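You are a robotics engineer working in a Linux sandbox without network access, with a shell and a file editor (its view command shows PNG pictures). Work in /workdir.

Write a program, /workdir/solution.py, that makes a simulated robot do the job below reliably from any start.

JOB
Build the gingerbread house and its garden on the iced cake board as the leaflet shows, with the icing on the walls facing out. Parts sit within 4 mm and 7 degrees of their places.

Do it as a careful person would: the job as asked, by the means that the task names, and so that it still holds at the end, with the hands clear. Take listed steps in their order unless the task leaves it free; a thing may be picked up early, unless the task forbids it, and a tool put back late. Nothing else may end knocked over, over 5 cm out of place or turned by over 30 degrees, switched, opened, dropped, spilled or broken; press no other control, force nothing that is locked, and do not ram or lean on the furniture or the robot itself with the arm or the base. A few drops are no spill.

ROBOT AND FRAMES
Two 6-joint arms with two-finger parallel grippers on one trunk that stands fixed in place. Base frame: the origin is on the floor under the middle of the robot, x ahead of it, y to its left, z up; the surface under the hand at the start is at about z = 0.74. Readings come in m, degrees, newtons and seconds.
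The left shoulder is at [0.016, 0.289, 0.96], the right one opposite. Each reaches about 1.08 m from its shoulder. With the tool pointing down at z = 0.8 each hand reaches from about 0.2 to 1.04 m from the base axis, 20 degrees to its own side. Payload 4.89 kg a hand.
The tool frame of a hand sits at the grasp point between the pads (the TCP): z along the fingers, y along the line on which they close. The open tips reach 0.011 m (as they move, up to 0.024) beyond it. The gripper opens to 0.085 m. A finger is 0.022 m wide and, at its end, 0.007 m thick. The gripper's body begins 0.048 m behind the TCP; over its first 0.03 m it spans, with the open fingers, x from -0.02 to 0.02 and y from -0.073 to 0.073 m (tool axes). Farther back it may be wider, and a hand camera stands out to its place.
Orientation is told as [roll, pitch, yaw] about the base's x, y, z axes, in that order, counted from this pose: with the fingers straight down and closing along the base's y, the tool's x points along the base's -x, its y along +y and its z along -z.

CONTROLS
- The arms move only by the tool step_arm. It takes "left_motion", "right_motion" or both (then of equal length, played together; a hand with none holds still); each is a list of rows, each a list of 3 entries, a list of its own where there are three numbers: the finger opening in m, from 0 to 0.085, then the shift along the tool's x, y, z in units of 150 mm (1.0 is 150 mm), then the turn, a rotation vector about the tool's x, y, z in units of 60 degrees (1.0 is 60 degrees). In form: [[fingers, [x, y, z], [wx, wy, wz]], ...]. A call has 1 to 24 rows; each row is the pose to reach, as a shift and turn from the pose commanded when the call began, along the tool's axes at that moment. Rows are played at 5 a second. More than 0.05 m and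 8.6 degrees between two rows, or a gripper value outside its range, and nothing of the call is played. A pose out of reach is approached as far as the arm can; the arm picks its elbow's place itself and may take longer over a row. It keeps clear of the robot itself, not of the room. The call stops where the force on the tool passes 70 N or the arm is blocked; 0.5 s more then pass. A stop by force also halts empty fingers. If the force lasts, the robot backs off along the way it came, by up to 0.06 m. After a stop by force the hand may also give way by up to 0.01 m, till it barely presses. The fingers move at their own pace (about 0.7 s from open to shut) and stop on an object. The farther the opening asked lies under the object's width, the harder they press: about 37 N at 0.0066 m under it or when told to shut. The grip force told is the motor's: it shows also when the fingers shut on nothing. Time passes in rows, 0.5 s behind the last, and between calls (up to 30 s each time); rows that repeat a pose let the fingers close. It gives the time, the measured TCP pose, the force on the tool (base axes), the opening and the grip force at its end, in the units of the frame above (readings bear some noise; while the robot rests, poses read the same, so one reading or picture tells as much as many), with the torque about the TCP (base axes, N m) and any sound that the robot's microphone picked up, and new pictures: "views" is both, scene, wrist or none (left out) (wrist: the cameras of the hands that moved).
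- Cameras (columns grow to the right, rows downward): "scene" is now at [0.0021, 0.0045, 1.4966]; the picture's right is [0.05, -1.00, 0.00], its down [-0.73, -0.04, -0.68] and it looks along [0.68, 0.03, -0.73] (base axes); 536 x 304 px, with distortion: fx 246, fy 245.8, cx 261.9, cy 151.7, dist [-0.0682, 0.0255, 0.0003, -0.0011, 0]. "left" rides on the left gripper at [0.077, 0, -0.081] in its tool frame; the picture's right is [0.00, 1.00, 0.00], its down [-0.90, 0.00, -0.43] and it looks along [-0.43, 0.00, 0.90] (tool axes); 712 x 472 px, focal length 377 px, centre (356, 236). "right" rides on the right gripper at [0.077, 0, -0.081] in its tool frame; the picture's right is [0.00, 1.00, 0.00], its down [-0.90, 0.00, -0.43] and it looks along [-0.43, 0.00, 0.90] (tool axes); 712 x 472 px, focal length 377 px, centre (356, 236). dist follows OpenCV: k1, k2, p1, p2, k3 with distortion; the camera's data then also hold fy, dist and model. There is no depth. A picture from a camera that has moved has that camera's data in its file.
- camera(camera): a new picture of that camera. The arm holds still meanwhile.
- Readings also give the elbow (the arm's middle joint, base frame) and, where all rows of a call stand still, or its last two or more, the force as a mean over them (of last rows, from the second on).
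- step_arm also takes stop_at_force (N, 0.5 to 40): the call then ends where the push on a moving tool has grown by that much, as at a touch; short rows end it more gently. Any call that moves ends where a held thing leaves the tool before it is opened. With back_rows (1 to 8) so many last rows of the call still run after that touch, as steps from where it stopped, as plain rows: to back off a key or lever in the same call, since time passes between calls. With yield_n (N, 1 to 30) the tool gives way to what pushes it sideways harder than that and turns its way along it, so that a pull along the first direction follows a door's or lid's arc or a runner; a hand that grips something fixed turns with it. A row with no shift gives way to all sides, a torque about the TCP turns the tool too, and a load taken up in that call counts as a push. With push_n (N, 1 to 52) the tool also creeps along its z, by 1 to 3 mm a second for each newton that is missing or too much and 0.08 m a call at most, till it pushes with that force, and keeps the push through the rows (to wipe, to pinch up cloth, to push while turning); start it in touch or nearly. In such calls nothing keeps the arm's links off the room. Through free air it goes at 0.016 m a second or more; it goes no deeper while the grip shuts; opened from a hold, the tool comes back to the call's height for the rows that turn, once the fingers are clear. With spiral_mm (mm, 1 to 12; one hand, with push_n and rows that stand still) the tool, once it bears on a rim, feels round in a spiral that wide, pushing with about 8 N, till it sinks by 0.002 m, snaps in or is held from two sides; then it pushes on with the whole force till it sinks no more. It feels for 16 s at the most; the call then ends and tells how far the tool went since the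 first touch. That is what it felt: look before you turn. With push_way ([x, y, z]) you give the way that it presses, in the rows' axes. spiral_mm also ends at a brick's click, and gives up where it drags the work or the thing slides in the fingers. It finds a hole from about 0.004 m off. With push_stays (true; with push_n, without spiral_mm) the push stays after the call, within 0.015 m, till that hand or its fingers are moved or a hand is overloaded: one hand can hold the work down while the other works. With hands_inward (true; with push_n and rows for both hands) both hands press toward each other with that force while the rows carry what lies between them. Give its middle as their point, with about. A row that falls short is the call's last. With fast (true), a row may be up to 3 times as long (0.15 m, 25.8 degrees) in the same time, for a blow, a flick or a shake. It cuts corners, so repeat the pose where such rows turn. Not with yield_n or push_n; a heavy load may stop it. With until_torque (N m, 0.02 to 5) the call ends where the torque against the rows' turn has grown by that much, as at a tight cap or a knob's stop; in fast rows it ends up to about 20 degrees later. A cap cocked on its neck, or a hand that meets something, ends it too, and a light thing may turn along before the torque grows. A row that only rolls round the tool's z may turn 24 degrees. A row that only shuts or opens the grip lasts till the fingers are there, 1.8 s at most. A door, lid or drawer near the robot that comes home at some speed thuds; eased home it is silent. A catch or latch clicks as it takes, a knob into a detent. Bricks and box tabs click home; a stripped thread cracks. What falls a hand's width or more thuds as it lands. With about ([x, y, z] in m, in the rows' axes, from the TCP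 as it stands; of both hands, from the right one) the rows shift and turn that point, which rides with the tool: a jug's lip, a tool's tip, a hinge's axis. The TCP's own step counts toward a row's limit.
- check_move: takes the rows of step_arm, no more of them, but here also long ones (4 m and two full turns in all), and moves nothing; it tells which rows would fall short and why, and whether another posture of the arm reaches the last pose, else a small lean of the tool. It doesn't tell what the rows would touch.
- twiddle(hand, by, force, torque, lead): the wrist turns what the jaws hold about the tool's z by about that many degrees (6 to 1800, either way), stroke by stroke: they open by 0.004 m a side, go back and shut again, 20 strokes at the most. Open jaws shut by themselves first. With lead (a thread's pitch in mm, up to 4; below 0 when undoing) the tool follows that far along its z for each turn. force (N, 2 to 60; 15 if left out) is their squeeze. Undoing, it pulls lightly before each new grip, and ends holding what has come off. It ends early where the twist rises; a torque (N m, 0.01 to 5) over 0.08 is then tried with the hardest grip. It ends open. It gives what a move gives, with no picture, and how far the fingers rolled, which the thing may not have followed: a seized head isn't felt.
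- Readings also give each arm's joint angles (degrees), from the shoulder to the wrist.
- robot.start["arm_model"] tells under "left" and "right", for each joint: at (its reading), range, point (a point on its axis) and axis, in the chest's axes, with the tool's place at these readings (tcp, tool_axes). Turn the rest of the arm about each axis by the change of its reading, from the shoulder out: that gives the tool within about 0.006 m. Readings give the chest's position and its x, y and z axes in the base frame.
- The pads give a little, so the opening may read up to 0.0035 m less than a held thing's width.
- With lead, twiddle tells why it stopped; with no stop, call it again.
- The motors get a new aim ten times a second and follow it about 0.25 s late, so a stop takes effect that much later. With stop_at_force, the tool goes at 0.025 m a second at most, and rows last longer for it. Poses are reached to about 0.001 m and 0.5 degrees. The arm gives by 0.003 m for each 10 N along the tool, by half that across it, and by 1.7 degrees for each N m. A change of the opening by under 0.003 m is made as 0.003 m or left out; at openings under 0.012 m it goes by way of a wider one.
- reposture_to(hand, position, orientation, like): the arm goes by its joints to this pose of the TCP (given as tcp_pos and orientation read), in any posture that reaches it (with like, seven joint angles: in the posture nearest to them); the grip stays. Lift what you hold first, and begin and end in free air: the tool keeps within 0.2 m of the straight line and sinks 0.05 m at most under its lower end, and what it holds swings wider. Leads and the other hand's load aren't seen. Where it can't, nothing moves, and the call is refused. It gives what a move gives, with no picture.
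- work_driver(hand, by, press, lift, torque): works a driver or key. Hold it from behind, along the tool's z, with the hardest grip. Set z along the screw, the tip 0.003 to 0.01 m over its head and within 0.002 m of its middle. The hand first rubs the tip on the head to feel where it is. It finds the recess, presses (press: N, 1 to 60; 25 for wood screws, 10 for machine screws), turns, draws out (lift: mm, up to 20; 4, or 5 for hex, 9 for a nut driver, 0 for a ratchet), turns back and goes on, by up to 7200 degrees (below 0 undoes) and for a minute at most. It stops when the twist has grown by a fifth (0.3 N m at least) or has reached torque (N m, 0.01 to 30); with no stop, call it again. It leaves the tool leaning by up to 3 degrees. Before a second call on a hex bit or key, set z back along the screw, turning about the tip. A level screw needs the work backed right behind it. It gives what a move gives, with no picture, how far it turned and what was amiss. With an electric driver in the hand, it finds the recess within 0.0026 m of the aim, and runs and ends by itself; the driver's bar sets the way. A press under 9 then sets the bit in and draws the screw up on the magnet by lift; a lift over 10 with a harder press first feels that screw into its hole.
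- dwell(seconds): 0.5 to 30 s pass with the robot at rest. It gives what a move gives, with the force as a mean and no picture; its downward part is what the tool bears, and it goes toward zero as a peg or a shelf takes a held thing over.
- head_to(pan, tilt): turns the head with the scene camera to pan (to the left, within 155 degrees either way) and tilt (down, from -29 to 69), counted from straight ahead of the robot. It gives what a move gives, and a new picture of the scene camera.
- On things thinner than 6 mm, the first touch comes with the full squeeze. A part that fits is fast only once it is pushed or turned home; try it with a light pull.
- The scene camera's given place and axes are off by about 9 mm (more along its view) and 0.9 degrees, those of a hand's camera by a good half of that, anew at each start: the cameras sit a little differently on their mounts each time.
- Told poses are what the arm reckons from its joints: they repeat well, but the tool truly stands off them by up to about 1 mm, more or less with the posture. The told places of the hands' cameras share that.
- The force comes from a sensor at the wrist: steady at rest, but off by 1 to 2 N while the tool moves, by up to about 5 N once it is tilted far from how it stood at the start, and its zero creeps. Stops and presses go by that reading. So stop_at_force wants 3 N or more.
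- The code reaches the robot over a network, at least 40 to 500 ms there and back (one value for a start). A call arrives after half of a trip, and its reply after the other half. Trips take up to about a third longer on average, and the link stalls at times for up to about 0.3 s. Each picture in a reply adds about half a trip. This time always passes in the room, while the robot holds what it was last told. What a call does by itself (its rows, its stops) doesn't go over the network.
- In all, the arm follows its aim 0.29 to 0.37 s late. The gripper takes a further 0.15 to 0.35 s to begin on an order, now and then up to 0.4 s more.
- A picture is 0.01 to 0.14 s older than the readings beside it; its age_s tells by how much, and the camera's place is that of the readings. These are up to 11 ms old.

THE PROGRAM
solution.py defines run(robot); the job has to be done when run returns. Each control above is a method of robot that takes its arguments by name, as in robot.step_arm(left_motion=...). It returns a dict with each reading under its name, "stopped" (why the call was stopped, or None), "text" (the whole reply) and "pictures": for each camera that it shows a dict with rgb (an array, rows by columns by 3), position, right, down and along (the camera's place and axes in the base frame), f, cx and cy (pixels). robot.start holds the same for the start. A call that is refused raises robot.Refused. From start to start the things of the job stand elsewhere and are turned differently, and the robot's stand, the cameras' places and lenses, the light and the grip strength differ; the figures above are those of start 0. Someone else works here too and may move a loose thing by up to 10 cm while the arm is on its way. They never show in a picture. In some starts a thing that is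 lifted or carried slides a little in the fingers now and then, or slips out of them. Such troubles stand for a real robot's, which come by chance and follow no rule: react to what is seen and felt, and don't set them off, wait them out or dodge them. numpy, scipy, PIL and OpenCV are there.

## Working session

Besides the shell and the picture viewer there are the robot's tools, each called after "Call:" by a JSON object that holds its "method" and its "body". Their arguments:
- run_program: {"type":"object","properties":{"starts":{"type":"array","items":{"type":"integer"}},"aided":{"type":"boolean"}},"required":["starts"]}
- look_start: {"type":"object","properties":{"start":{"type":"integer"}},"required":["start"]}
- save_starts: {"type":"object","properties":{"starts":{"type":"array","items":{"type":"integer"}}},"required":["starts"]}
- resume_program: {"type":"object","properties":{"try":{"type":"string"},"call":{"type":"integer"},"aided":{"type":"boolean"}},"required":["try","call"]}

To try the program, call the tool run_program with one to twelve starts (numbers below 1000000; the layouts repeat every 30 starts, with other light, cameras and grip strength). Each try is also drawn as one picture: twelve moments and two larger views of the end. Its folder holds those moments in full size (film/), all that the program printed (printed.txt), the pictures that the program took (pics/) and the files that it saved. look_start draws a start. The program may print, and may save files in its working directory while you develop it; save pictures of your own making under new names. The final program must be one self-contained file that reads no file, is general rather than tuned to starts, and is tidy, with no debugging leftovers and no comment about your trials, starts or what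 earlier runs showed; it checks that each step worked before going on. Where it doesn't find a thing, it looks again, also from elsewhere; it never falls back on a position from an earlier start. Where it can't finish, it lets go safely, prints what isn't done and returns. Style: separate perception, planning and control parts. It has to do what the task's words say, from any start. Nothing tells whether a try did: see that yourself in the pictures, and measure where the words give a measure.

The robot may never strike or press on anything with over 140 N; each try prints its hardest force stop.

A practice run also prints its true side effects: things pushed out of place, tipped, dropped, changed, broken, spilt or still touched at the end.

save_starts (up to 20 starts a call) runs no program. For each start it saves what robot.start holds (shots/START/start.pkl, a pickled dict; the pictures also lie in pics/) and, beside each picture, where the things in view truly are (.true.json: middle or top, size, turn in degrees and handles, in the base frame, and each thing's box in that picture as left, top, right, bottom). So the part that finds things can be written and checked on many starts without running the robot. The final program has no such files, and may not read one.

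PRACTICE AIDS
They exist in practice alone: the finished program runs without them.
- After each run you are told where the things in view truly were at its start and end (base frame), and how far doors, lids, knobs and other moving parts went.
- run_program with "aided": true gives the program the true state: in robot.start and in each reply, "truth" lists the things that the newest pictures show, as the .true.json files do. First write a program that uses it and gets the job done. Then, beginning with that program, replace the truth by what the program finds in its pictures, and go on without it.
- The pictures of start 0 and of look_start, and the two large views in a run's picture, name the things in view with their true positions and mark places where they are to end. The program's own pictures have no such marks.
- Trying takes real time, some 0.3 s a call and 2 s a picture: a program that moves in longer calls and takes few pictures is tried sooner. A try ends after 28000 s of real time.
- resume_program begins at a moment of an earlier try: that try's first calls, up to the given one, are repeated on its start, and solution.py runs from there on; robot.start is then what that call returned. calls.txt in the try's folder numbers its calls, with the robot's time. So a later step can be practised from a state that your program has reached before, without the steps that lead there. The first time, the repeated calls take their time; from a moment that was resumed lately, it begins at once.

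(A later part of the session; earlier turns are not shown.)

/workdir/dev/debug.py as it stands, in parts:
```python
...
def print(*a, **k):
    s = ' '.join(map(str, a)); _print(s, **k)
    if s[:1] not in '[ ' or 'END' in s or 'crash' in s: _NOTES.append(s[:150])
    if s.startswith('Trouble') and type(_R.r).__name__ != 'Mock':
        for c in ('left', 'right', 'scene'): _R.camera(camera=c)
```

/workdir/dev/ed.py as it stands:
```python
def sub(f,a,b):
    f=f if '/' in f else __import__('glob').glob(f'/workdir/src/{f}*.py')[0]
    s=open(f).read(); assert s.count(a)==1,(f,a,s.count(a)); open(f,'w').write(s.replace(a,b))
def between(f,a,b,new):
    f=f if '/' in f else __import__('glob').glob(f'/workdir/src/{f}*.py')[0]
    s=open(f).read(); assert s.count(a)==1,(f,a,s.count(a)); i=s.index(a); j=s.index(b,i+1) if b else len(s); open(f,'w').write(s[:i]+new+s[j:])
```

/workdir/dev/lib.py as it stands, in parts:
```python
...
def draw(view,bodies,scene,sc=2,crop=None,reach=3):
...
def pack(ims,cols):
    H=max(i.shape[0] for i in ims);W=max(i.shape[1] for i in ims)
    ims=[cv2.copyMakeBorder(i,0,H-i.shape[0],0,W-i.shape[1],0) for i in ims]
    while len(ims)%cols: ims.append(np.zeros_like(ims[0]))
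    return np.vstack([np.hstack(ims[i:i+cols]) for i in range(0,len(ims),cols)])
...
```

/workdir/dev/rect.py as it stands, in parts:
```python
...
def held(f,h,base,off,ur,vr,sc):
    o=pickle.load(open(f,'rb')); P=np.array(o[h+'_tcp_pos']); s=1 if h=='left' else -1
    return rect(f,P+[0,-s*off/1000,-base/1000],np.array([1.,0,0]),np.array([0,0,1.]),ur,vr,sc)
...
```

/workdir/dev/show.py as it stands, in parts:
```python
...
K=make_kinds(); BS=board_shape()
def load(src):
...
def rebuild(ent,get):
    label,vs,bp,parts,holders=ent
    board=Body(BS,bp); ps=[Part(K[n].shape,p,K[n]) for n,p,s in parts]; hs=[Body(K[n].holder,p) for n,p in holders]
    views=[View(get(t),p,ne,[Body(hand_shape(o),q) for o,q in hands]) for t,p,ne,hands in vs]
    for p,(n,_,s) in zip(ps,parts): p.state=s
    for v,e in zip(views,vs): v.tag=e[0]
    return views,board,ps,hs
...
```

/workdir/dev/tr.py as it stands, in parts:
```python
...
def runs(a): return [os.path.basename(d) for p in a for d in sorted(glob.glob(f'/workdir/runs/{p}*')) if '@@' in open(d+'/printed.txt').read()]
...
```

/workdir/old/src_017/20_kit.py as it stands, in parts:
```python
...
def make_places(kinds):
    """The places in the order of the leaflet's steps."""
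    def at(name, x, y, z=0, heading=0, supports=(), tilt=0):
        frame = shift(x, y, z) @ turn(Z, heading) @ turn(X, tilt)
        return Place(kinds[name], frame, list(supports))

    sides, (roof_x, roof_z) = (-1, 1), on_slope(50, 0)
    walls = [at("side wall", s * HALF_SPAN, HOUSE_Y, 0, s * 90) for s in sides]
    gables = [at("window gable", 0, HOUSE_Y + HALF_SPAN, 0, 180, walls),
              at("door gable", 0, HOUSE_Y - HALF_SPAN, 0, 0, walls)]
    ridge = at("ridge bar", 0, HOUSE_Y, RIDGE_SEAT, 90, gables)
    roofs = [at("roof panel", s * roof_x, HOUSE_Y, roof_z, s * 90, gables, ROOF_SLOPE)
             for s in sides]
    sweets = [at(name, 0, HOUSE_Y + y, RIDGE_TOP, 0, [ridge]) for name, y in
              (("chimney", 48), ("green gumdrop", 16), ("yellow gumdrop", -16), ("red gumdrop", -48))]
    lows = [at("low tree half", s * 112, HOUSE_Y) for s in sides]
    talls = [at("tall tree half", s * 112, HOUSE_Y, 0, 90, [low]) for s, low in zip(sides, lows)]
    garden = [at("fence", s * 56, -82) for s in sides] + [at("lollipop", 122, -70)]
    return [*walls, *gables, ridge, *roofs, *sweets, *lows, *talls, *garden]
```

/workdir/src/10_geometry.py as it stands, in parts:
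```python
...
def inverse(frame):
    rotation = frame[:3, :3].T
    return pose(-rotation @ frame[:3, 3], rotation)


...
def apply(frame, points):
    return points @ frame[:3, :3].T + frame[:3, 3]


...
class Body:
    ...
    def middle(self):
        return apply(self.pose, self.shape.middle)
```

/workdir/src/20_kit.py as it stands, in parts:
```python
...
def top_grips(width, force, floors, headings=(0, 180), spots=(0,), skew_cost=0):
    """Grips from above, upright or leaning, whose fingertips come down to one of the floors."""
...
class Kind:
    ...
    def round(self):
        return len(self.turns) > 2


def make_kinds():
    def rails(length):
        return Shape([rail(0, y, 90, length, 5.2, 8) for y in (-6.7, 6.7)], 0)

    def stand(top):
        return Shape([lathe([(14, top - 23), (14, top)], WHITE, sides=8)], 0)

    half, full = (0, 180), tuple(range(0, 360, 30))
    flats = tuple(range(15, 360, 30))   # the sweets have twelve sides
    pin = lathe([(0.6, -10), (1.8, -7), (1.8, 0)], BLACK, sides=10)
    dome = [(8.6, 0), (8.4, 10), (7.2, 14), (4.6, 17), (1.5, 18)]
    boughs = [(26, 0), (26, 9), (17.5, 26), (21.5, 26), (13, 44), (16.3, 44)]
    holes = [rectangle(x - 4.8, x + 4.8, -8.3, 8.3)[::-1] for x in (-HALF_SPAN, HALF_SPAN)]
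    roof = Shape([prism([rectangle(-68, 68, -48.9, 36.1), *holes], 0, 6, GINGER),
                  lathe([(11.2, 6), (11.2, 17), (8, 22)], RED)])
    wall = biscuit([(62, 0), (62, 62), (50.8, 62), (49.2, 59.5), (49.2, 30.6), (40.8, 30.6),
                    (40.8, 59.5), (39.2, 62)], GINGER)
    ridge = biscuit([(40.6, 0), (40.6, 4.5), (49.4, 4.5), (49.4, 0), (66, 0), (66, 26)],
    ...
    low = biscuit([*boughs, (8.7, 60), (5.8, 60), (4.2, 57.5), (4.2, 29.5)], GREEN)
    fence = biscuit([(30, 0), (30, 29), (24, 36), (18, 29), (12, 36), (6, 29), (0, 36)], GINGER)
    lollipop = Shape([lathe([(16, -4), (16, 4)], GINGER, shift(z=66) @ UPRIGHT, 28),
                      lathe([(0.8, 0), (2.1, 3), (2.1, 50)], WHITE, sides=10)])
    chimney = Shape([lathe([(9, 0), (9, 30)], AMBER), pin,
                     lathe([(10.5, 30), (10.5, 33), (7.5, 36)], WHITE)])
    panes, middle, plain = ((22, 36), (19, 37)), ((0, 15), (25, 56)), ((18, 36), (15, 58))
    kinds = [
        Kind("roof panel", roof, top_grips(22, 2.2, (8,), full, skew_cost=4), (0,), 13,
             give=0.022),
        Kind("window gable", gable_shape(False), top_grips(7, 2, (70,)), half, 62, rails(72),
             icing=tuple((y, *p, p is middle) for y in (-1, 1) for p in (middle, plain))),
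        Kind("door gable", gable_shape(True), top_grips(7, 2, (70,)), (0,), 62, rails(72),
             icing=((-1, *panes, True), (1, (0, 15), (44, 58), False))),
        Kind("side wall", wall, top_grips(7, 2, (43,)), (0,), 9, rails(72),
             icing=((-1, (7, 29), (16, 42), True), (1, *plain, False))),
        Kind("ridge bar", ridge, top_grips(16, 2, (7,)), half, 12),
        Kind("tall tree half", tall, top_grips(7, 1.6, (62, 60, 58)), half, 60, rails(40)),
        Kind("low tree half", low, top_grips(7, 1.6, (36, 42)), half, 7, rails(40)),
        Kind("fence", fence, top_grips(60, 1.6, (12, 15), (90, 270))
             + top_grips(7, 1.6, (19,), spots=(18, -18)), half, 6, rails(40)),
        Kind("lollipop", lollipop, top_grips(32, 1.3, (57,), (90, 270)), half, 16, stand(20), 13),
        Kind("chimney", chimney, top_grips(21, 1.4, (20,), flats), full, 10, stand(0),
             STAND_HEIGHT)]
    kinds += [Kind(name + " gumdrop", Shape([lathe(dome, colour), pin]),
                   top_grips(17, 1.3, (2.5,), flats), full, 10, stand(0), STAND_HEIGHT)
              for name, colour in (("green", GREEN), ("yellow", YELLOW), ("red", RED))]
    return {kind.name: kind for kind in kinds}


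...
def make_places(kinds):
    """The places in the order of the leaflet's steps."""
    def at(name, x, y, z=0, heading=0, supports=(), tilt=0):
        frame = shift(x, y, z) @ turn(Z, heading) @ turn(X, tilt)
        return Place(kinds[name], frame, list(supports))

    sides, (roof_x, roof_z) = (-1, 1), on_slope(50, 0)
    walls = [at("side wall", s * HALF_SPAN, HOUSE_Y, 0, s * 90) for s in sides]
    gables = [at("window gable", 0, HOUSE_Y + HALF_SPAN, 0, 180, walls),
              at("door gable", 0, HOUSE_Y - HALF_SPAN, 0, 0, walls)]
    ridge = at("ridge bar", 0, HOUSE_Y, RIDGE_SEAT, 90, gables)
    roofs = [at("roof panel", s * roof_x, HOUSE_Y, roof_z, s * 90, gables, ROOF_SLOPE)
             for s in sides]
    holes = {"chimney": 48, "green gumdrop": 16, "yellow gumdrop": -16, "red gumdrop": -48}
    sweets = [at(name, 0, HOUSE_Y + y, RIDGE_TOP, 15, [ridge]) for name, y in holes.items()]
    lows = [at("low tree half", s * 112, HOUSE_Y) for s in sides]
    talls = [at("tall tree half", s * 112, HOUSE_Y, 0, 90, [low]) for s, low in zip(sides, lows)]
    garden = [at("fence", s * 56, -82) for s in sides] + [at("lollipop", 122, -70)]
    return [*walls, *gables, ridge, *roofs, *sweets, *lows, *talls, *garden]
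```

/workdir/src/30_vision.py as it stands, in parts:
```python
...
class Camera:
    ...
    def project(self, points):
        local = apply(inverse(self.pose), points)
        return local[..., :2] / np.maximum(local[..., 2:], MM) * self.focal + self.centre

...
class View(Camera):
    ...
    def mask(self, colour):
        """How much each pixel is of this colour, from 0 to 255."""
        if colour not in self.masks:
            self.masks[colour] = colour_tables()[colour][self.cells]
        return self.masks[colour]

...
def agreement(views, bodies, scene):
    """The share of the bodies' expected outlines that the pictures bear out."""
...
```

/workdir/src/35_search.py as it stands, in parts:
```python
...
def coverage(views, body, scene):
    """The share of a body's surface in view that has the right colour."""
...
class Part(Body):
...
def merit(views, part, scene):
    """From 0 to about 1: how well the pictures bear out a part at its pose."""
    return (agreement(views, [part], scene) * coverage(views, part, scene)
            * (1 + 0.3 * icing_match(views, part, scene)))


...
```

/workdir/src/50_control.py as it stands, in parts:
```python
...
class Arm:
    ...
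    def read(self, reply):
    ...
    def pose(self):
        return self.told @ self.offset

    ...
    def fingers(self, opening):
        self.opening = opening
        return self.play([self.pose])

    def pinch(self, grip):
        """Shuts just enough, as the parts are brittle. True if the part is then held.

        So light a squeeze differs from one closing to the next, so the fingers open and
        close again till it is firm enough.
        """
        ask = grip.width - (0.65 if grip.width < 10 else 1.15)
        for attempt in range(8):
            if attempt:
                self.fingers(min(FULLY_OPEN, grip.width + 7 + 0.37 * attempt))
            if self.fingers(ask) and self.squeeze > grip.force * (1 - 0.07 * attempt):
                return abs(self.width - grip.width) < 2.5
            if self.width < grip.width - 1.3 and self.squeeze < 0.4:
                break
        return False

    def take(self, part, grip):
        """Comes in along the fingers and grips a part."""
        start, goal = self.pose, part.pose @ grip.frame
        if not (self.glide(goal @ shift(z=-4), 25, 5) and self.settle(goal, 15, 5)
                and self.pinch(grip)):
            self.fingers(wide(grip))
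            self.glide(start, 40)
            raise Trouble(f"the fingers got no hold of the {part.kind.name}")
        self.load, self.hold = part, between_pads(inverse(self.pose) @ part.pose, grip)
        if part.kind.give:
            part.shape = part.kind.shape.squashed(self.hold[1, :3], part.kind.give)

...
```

```bash
cd /workdir; export OMP_NUM_THREADS=1 OPENBLAS_NUM_THREADS=1; cp -r src old/src_018; cat > /tmp/e.py <<'E'
exec(open('dev/ed.py').read())
between('50','    def pinch(self, grip):','    def take(self','''    def pinch(self, grip):
        """Shuts just enough, as the parts are brittle. True if the part is then held.

        The fingers close from near by, which is gentler. So light a squeeze differs from
        one closing to the next, so they open and close again till it is firm enough.
        """
        ask = grip.width - min(0.9, 0.1 * grip.width)
        for attempt in range(8):
            self.fingers(ask + 7.3 + 0.37 * attempt)
            if self.fingers(ask) and self.squeeze > grip.force * (1 - 0.07 * attempt):
                return abs(self.width - grip.width) < 2.5
            if self.width < ask - 0.15 and self.squeeze < 0.4:
                break
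        return False

''')
sub('20','''    flats = tuple(range(15, 360, 30))   # the sweets have twelve sides
''','''    flats = np.arange(11.25, 360, 22.5)     # the sweets have sixteen sides
''')
sub('20','top_grips(22, 2.2,','top_grips(22, 2,')
sub('20','top_grips(21, 1.4,','top_grips(20.65, 1.4,')
sub('20','top_grips(17, 1.3,','top_grips(16.9, 1.3,')
sub('20','''        Kind("lollipop", lollipop, top_grips(32, 1.3, (57,), (90, 270)), half, 16, stand(20), 13),''','''        Kind("lollipop", lollipop, top_grips(31.75, 1.3, (57,), (90, 270)), half, 16,
             stand(20), 13),''')
sub('20','RIDGE_TOP, 15, [ridge])','RIDGE_TOP, 0, [ridge])')
E
python /tmp/e.py; cat dev/ed.py; grep -v '^@@' runs/018_start133/printed.txt | head -12 | cut -c1-250; sed -n '/def pinch/,/def take/p' src/50*
```

```text
def sub(f,a,b):
    f=f if '/' in f else __import__('glob').glob(f'/workdir/src/{f}*.py')[0]
    s=open(f).read(); assert s.count(a)==1,(f,a,s.count(a)); open(f,'w').write(s.replace(a,b))
def between(f,a,b,new):
    f=f if '/' in f else __import__('glob').glob(f'/workdir/src/{f}*.py')[0]
    s=open(f).read(); assert s.count(a)==1,(f,a,s.count(a)); i=s.index(a); j=s.index(b,i+1) if b else len(s); open(f,'w').write(s[:i]+new+s[j:])
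[5 14s c3] calib left [-0.6  0.1  5.4  0.1 -0.2  0.1] board [ 575.3   37.1  748.2    0.    -0.  -177.4] 0.92
[10 30s c4] calib right [ 0.5  3.5 -5.2 -0.4 -0.3  0.1] board [ 574.7   37.   748.2    0.    -0.  -177.1] 0.87
[20 54s c18] search 4 side w:0.90 side w:0.92 door g:0.92 window:1.21 roof p:0.97 ridge :0.82
[20 54s c18] search 4 low tr:0.62 low tr:0.58 tall t:0.68 tall t:0.67 yellow:0.58 chimne:0.54 green :0.75 red gu:0.71 lollip:0.81 roof p:0.93 fence:0.51
[30 97s c20] search 4 side w:1.05 side w:0.98 door g:0.87 window:1.25 roof p:0.95 ridge :0.81 fence:0.78
[30 97s c20] search 4 low tr:0.60 low tr:0.53 tall t:0.71 tall t:0.66 yellow:0.57 chimne:0.55 green :0.74 red gu:0.68 lollip:0.84 roof p:0.91 fence:0.19
    side wall [516.5 361.6 780.8] [  0.3  -0.5 -89.7]
    side wall [566.6 361.8 780.7] [  0.4  -0.5 -89.8]
    door gable [626.1 362.1 798.8] [ -0.    0.  -89.7]
    window gable [686.8 362.4 798.6] [ -0.   -0.  -89.8]
    low tree half [ 659.3 -195.2  780. ] [ -0.3  -0.1 -91. ]
    low tree half [ 659.3 -280.2  779.7] [  0.3   0.4 -90. ]
    def pinch(self, grip):
        """Shuts just enough, as the parts are brittle. True if the part is then held.

        The fingers close from near by, which is gentler. So light a squeeze differs from
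        one closing to the next, so they open and close again till it is firm enough.
        """
        ask = grip.width - min(0.9, 0.1 * grip.width)
        for attempt in range(8):
            self.fingers(ask + 7.3 + 0.37 * attempt)
            if self.fingers(ask) and self.squeeze > grip.force * (1 - 0.07 * attempt):
                return abs(self.width - grip.width) < 2.5
            if self.width < ask - 0.15 and self.squeeze < 0.4:
                break
        return False

    def take(self, part, grip):
```

```bash
cd /workdir; export OMP_NUM_THREADS=1 OPENBLAS_NUM_THREADS=1; rm -f v/a.png; cat > /tmp/a.py <<'E'
import sys; sys.argv=sys.argv[:1]; __name__='x'
exec(open('/workdir/dev/tr.py').read())
log,SN,get=load('018_start133')
for e in SN[:6]: print(e[0],[v[0] for v in e[1]])
views,board,ps,hs=rebuild(SN[3],get)
fs=[Part(K['fence'].shape,h.pose,K['fence']) for h in hs if h.shape is K['fence'].holder]
ps=[p for p in ps if p.kind.name!='fence']+fs; sc=[board]+ps+hs
for f in fs: print([round(agreement([v],[f],sc),2) for v in views],[round(coverage([v],f,sc),2) for v in views])
c=fs[0].middle()+(0.02,0.04,0)
ims=[draw(v,[board]+ps,sc,2,(c,200,160)) for v in views]
ims+=[cv2.resize(np.dstack([v.mask(GINGER)]*3),None,fx=2,fy=2)[int(p[1]-80)*2:int(p[1]+80)*2,int(p[0]-100)*2:int(p[0]+100)*2] for v in views for p in [np.clip(v.project(c),[100,80],v.size-[100,80])]]
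cv2.imwrite('v/a.png',pack(ims,4))
E
python /tmp/a.py
```

```text
calib ['002_left', '003_left', '004_left', '005_left']
calib ['007_right', '008_right', '009_right', '010_right']
search ['013_left', '014_left', '015_left', '016_left']
search ['017_right', '018_right', '019_right', '020_right']
search ['023_left', '024_left', '025_left', '026_left']
search ['027_right', '028_right', '029_right', '030_right']
[np.float64(0.71), np.float64(0.6), np.float64(0.63), np.float64(0.46)] [np.float64(0.56), np.float64(0.55), np.float64(0.61), np.float64(0.29)]
[np.float64(0.69), np.float64(0.58), np.float64(0.55), np.float64(0.49)] [np.float64(0.62), np.float64(0.59), np.float64(0.52), np.float64(0.33)]
```

View /workdir/v/a.png

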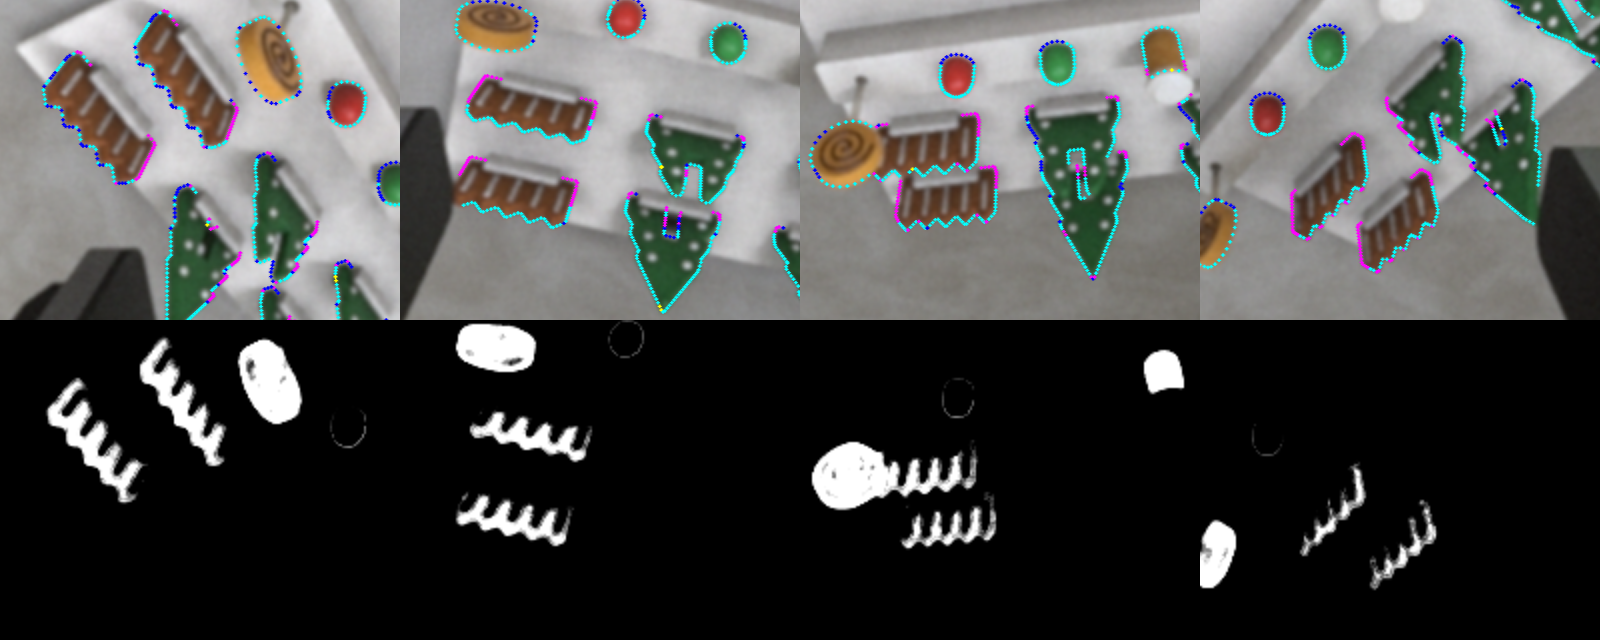

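```bash
cd /workdir; export OMP_NUM_THREADS=1 OPENBLAS_NUM_THREADS=1; cat > dev/margins.py <<'E'
"""scores of every snapshot, re-judged with the current source"""
import sys; _b=sys.argv[1:]; sys.argv=sys.argv[:1]; __name__='x'
exec(open('/workdir/dev/tr.py').read())
from collections import defaultdict
D=defaultdict(list); only=os.environ.get('ONLY','')
for r in runs(_b):
    log,SN,get=load(r); ns=0
    for e in SN:
        lab=e[0]
        if not e[1]: continue
        if lab=='search' and ns<2:
            ns+=1; views,board,ps,hs=rebuild(e,get); left='left' in views[0].tag
            if '133' in r: ps=[p for p in ps if p.kind.name!='fence']+[Part(K['fence'].shape,h.pose,K['fence']) for h in hs if h.shape is K['fence'].holder]
            for p in ps:
                if (p.middle()[1]>board.pose[1,3])==left and only in p.kind.name: D['search',p.kind.name].append((merit(views,p,[board]+ps+hs),r[-3:]))
        elif lab.startswith('pick') and only in lab:
            views,board,ps,hs=rebuild(e,get); sc=[board]+ps+hs; v=views[0]; tool=min((h.pose for h in v.hands),key=lambda T:gap(T,v.pose)[0])
            p=min((p for p in ps if p.kind.name==lab[5:]),key=lambda p:np.linalg.norm(apply(inverse(tool),p.middle())[:2]))
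            D['pick',p.kind.name].append((agreement(views,[p],sc)*coverage(views,p,sc),r[-3:]+':'+v.tag[:3]))
        elif lab.startswith('measure') and only in lab and len(e[1])==2:
            views,board,ps,hs=rebuild(e,get); sc=[board]+ps+hs; tag=r[-3:]+':'+max(v.tag[:3] for v in views)
            held=[p for p in ps if p.state=='held']; built=[p for p in ps if p.state=='built']
            D['site',''].append((agreement(views,[board]+built,sc),tag))
            if held: D['held',held[0].kind.name].append((agreement(views,held,sc)*coverage(views,held[0],sc),tag))
            else: D['left',built[-1].kind.name].append((coverage(views,built[-1],sc),tag))
        elif lab=='inspect':
            views,board,ps,hs=rebuild(e,get); sc=[board]+ps+hs
            for p in ps:
                if p.state=='built' and only in p.kind.name: D['inspect',p.kind.name].append((coverage(views,p,sc),r[-3:]))
for k in sorted(D): v=sorted(D[k]); print(f'{k[0]:8}{k[1]:16}',len(v),f'med {v[len(v)//2][0]:.2f} low',' '.join(f'{a:.2f}({b})' for a,b in v[:3]))
E
(time python dev/margins.py 017 > /tmp/m17.txt) 2>&1 | grep real & python dev/margins.py 018 > /tmp/m18.txt; wait; paste <(cut -c1-75 /tmp/m17.txt) <(cut -c28-75 /tmp/m18.txt)
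```

```text
real	1m42.489s
held    chimney          22 med 0.70 low 0.59(121:162) 0.65(116:188) 0.65(1	 med 0.65 low 0.56(133:195) 0.56(138:192) 0.58(1
held    door gable       24 med 0.79 low 0.67(124:100) 0.69(121:086) 0.72(1	 med 0.82 low 0.74(137:105) 0.74(137:099) 0.74(1
held    fence            48 med 0.82 low 0.66(117:351) 0.68(117:334) 0.70(1	 med 0.79 low 0.39(128:350) 0.50(128:370) 0.59(1
held    green gumdrop    25 med 0.74 low 0.61(124:201) 0.61(118:198) 0.62(1	 med 0.77 low 0.56(137:199) 0.66(133:213) 0.66(1
held    lollipop         24 med 0.76 low 0.40(118:380) 0.54(120:371) 0.55(1	 med 0.74 low 0.41(133:444) 0.44(134:413) 0.45(1
held    low tree half    48 med 0.82 low 0.66(127:252) 0.70(127:271) 0.72(1	 med 0.84 low 0.63(138:277) 0.68(138:272) 0.69(1
held    red gumdrop      24 med 0.75 low 0.60(118:244) 0.62(126:235) 0.64(1	 med 0.77 low 0.57(135:241) 0.61(136:325) 0.66(1
held    ridge bar        24 med 0.80 low 0.60(118:123) 0.67(117:108) 0.68(1	 med 0.76 low 0.58(134:133) 0.62(139:128) 0.66(1
held    roof panel       50 med 0.52 low 0.35(120:154) 0.35(119:165) 0.37(1	 med 0.49 low 0.22(131:151) 0.22(131:154) 0.29(1
held    side wall        52 med 0.89 low 0.78(117:051) 0.78(117:054) 0.82(1	 med 0.88 low 0.72(131:063) 0.79(131:049) 0.80(1
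held    tall tree half   48 med 0.87 low 0.67(127:312) 0.72(124:317) 0.73(1	 med 0.86 low 0.64(130:328) 0.68(129:340) 0.70(1
held    window gable     24 med 0.90 low 0.78(120:073) 0.80(124:078) 0.81(1	 med 0.91 low 0.71(128:077) 0.74(133:086) 0.76(1
held    yellow gumdrop   25 med 0.74 low 0.59(117:213) 0.59(118:221) 0.60(1	 med 0.77 low 0.69(134:235) 0.70(137:216) 0.70(1
left    chimney          11 med 0.91 low 0.86(116:191) 0.88(127:182) 0.89(1	 med 0.89 low 0.85(130) 0.88(129) 0.88(133)
left    door gable       12 med 0.98 low 0.95(116:105) 0.96(115:098) 0.96(1	 med 0.93 low 0.86(137) 0.86(130) 0.89(129)
left    fence            24 med 0.96 low 0.87(116:341) 0.91(126:331) 0.91(1	 med 0.88 low 0.80(137) 0.84(137) 0.86(138)
left    green gumdrop    12 med 0.92 low 0.87(118:206) 0.89(124:204) 0.90(1	 med 0.91 low 0.88(128) 0.89(139) 0.89(131)
left    lollipop         12 med 0.89 low 0.74(118:383) 0.75(117:374) 0.77(1	 med 0.87 low 0.78(133) 0.78(131) 0.81(137)
left    low tree half    24 med 0.97 low 0.94(127:274) 0.94(118:288) 0.95(1	 med 0.95 low 0.92(131) 0.93(130) 0.93(136)
left    red gumdrop      12 med 0.95 low 0.92(124:242) 0.93(118:247) 0.93(1	 med 0.96 low 0.95(133) 0.95(128) 0.95(131)
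left    ridge bar        12 med 0.96 low 0.88(118:126) 0.90(121:111) 0.95(1	 med 0.63 low 0.54(134) 0.56(131) 0.57(139)
left    roof panel       24 med 0.98 low 0.93(115:161) 0.95(116:170) 0.96(1	 med 0.98 low 0.93(131) 0.93(133) 0.94(133)
left    side wall        24 med 0.97 low 0.95(116:044) 0.96(117:057) 0.96(1	 med 0.89 low 0.79(132) 0.80(138) 0.81(137)
left    tall tree half   24 med 0.97 low 0.95(119:320) 0.95(122:304) 0.96(1	 med 0.94 low 0.92(133) 0.92(133) 0.92(130)
left    window gable     12 med 0.98 low 0.97(120:082) 0.97(121:076) 0.97(1	 med 0.95 low 0.89(133) 0.91(133) 0.92(129)
left    yellow gumdrop   12 med 0.94 low 0.91(122:206) 0.92(116:227) 0.92(1	 med 0.93 low 0.91(128) 0.92(133) 0.92(133)
pick    chimney          12 med 0.64 low 0.54(126:166) 0.55(116:173) 0.55(1	 med 0.90 low 0.86(133:201) 0.88(139:190) 0.88(1
pick    door gable       12 med 0.96 low 0.88(125:083) 0.91(120:085) 0.91(1	 med 0.97 low 0.95(137:108) 0.95(134:113) 0.97(1
pick    fence            24 med 0.79 low 0.66(126:316) 0.67(116:324) 0.68(1	 med 0.94 low 0.87(137:354) 0.90(131:388) 0.90(1
pick    green gumdrop    12 med 0.82 low 0.79(118:188) 0.80(124:189) 0.81(1	 med 0.93 low 0.87(139:211) 0.88(134:224) 0.89(1
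pick    lollipop         12 med 0.86 low 0.75(115:350) 0.75(120:354) 0.81(1	 med 0.81 low 0.71(131:412) 0.72(128:392) 0.72(1
pick    low tree half    24 med 0.88 low 0.75(127:240) 0.79(117:261) 0.82(1	 med 0.97 low 0.92(130:287) 0.94(137:287) 0.95(1
pick    red gumdrop      12 med 0.77 low 0.73(120:217) 0.75(124:226) 0.75(1	 med 0.96 low 0.94(134:262) 0.94(133:261) 0.94(1
pick    ridge bar        12 med 0.90 low 0.87(120:103) 0.88(122:099) 0.89(1	 med 0.96 low 0.72(139:131) 0.83(134:136) 0.95(1
pick    roof panel       24 med 0.89 low 0.79(126:125) 0.83(126:145) 0.83(1	 med 0.97 low 0.94(137:166) 0.94(133:181) 0.94(1
pick    side wall        24 med 0.94 low 0.86(120:020) 0.87(119:020) 0.89(1	 med 0.97 low 0.93(131:069) 0.94(133:070) 0.95(1
pick    tall tree half   24 med 0.87 low 0.80(118:313) 0.81(119:285) 0.82(1	 med 0.98 low 0.94(130:331) 0.94(136:411) 0.94(1
pick    window gable     12 med 0.94 low 0.87(118:070) 0.88(120:065) 0.89(1	 med 0.99 low 0.94(133:093) 0.96(131:094) 0.97(1
pick    yellow gumdrop   12 med 0.72 low 0.64(122:190) 0.67(127:204) 0.69(1	 med 0.95 low 0.91(132:240) 0.93(136:306) 0.93(1
search  chimney          12 med 0.70 low 0.58(116) 0.65(126) 0.65(124)	 med 0.66 low 0.52(133:184) 0.61(139:174) 0.62(1
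search  door gable       12 med 0.88 low 0.83(118) 0.83(120) 0.83(119)	 med 0.94 low 0.63(134:096) 0.90(128:090) 0.91(1
search  fence            24 med 0.56 low 0.43(116) 0.43(115) 0.44(126)	 med 0.78 low 0.59(137:336) 0.60(131:345) 0.68(1
search  green gumdrop    12 med 0.79 low 0.75(118) 0.76(116) 0.77(124)	 med 0.84 low 0.79(131:202) 0.79(133:204) 0.80(1
search  lollipop         12 med 0.91 low 0.86(116) 0.87(118) 0.87(125)	 med 0.85 low 0.77(132:385) 0.80(129:387) 0.81(1
search  low tree half    24 med 0.74 low 0.66(116) 0.68(116) 0.69(118)	 med 0.86 low 0.77(130:271) 0.80(133:286) 0.81(1
search  red gumdrop      12 med 0.73 low 0.72(116) 0.72(118) 0.72(115)	 med 0.79 low 0.73(131:243) 0.73(133:244) 0.76(1
search  ridge bar        12 med 0.85 low 0.80(115) 0.81(116) 0.82(126)	 med 0.92 low 0.87(128:111) 0.87(131:115) 0.88(1
search  roof panel       22 med 0.96 low 0.93(116) 0.93(126) 0.93(124)	 med 0.89 low 0.81(130:129) 0.82(134:163) 0.82(1
search  side wall        24 med 0.92 low 0.86(127) 0.86(116) 0.89(126)	 med 0.94 low 0.70(134:033) 0.87(129:043) 0.88(1
search  tall tree half   24 med 0.81 low 0.72(116) 0.74(116) 0.74(124)	 med 0.87 low 0.81(137:291) 0.84(131:305) 0.84(1
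search  window gable     12 med 1.21 low 1.18(122) 1.18(116) 1.20(118)	 med 0.93 low 0.75(134:074) 0.89(129:066) 0.89(1
search  yellow gumdrop   12 med 0.66 low 0.57(116) 0.61(126) 0.61(118)	 med 0.72 low 0.64(130:209) 0.65(133:222) 0.66(1
site                     653 med 0.87 low 0.61(118:339) 0.63(118:342) 0.65(	 med 0.69 low 0.54(133) 0.61(130) 0.64(131)
	 med 0.92 low 0.73(130) 0.75(137) 0.78(128)
	 med 0.53 low 0.33(133) 0.33(133) 0.37(137)
	 med 0.78 low 0.75(130) 0.75(139) 0.75(133)
	 med 0.89 low 0.80(132) 0.85(133) 0.87(131)
	 med 0.75 low 0.58(133) 0.62(133) 0.65(139)
	 med 0.73 low 0.70(131) 0.71(133) 0.71(137)
	 med 0.81 low 0.70(129) 0.73(128) 0.73(130)
	 med 0.95 low 0.92(130) 0.92(133) 0.94(137)
	 med 0.93 low 0.74(130) 0.76(130) 0.77(136)
	 med 0.80 low 0.67(133) 0.68(133) 0.70(131)
	 med 1.21 low 1.09(130) 1.12(136) 1.15(137)
	 med 0.67 low 0.58(133) 0.61(130) 0.61(131)
	0 med 0.87 low 0.66(139:344) 0.66(128:350) 0.66(
```

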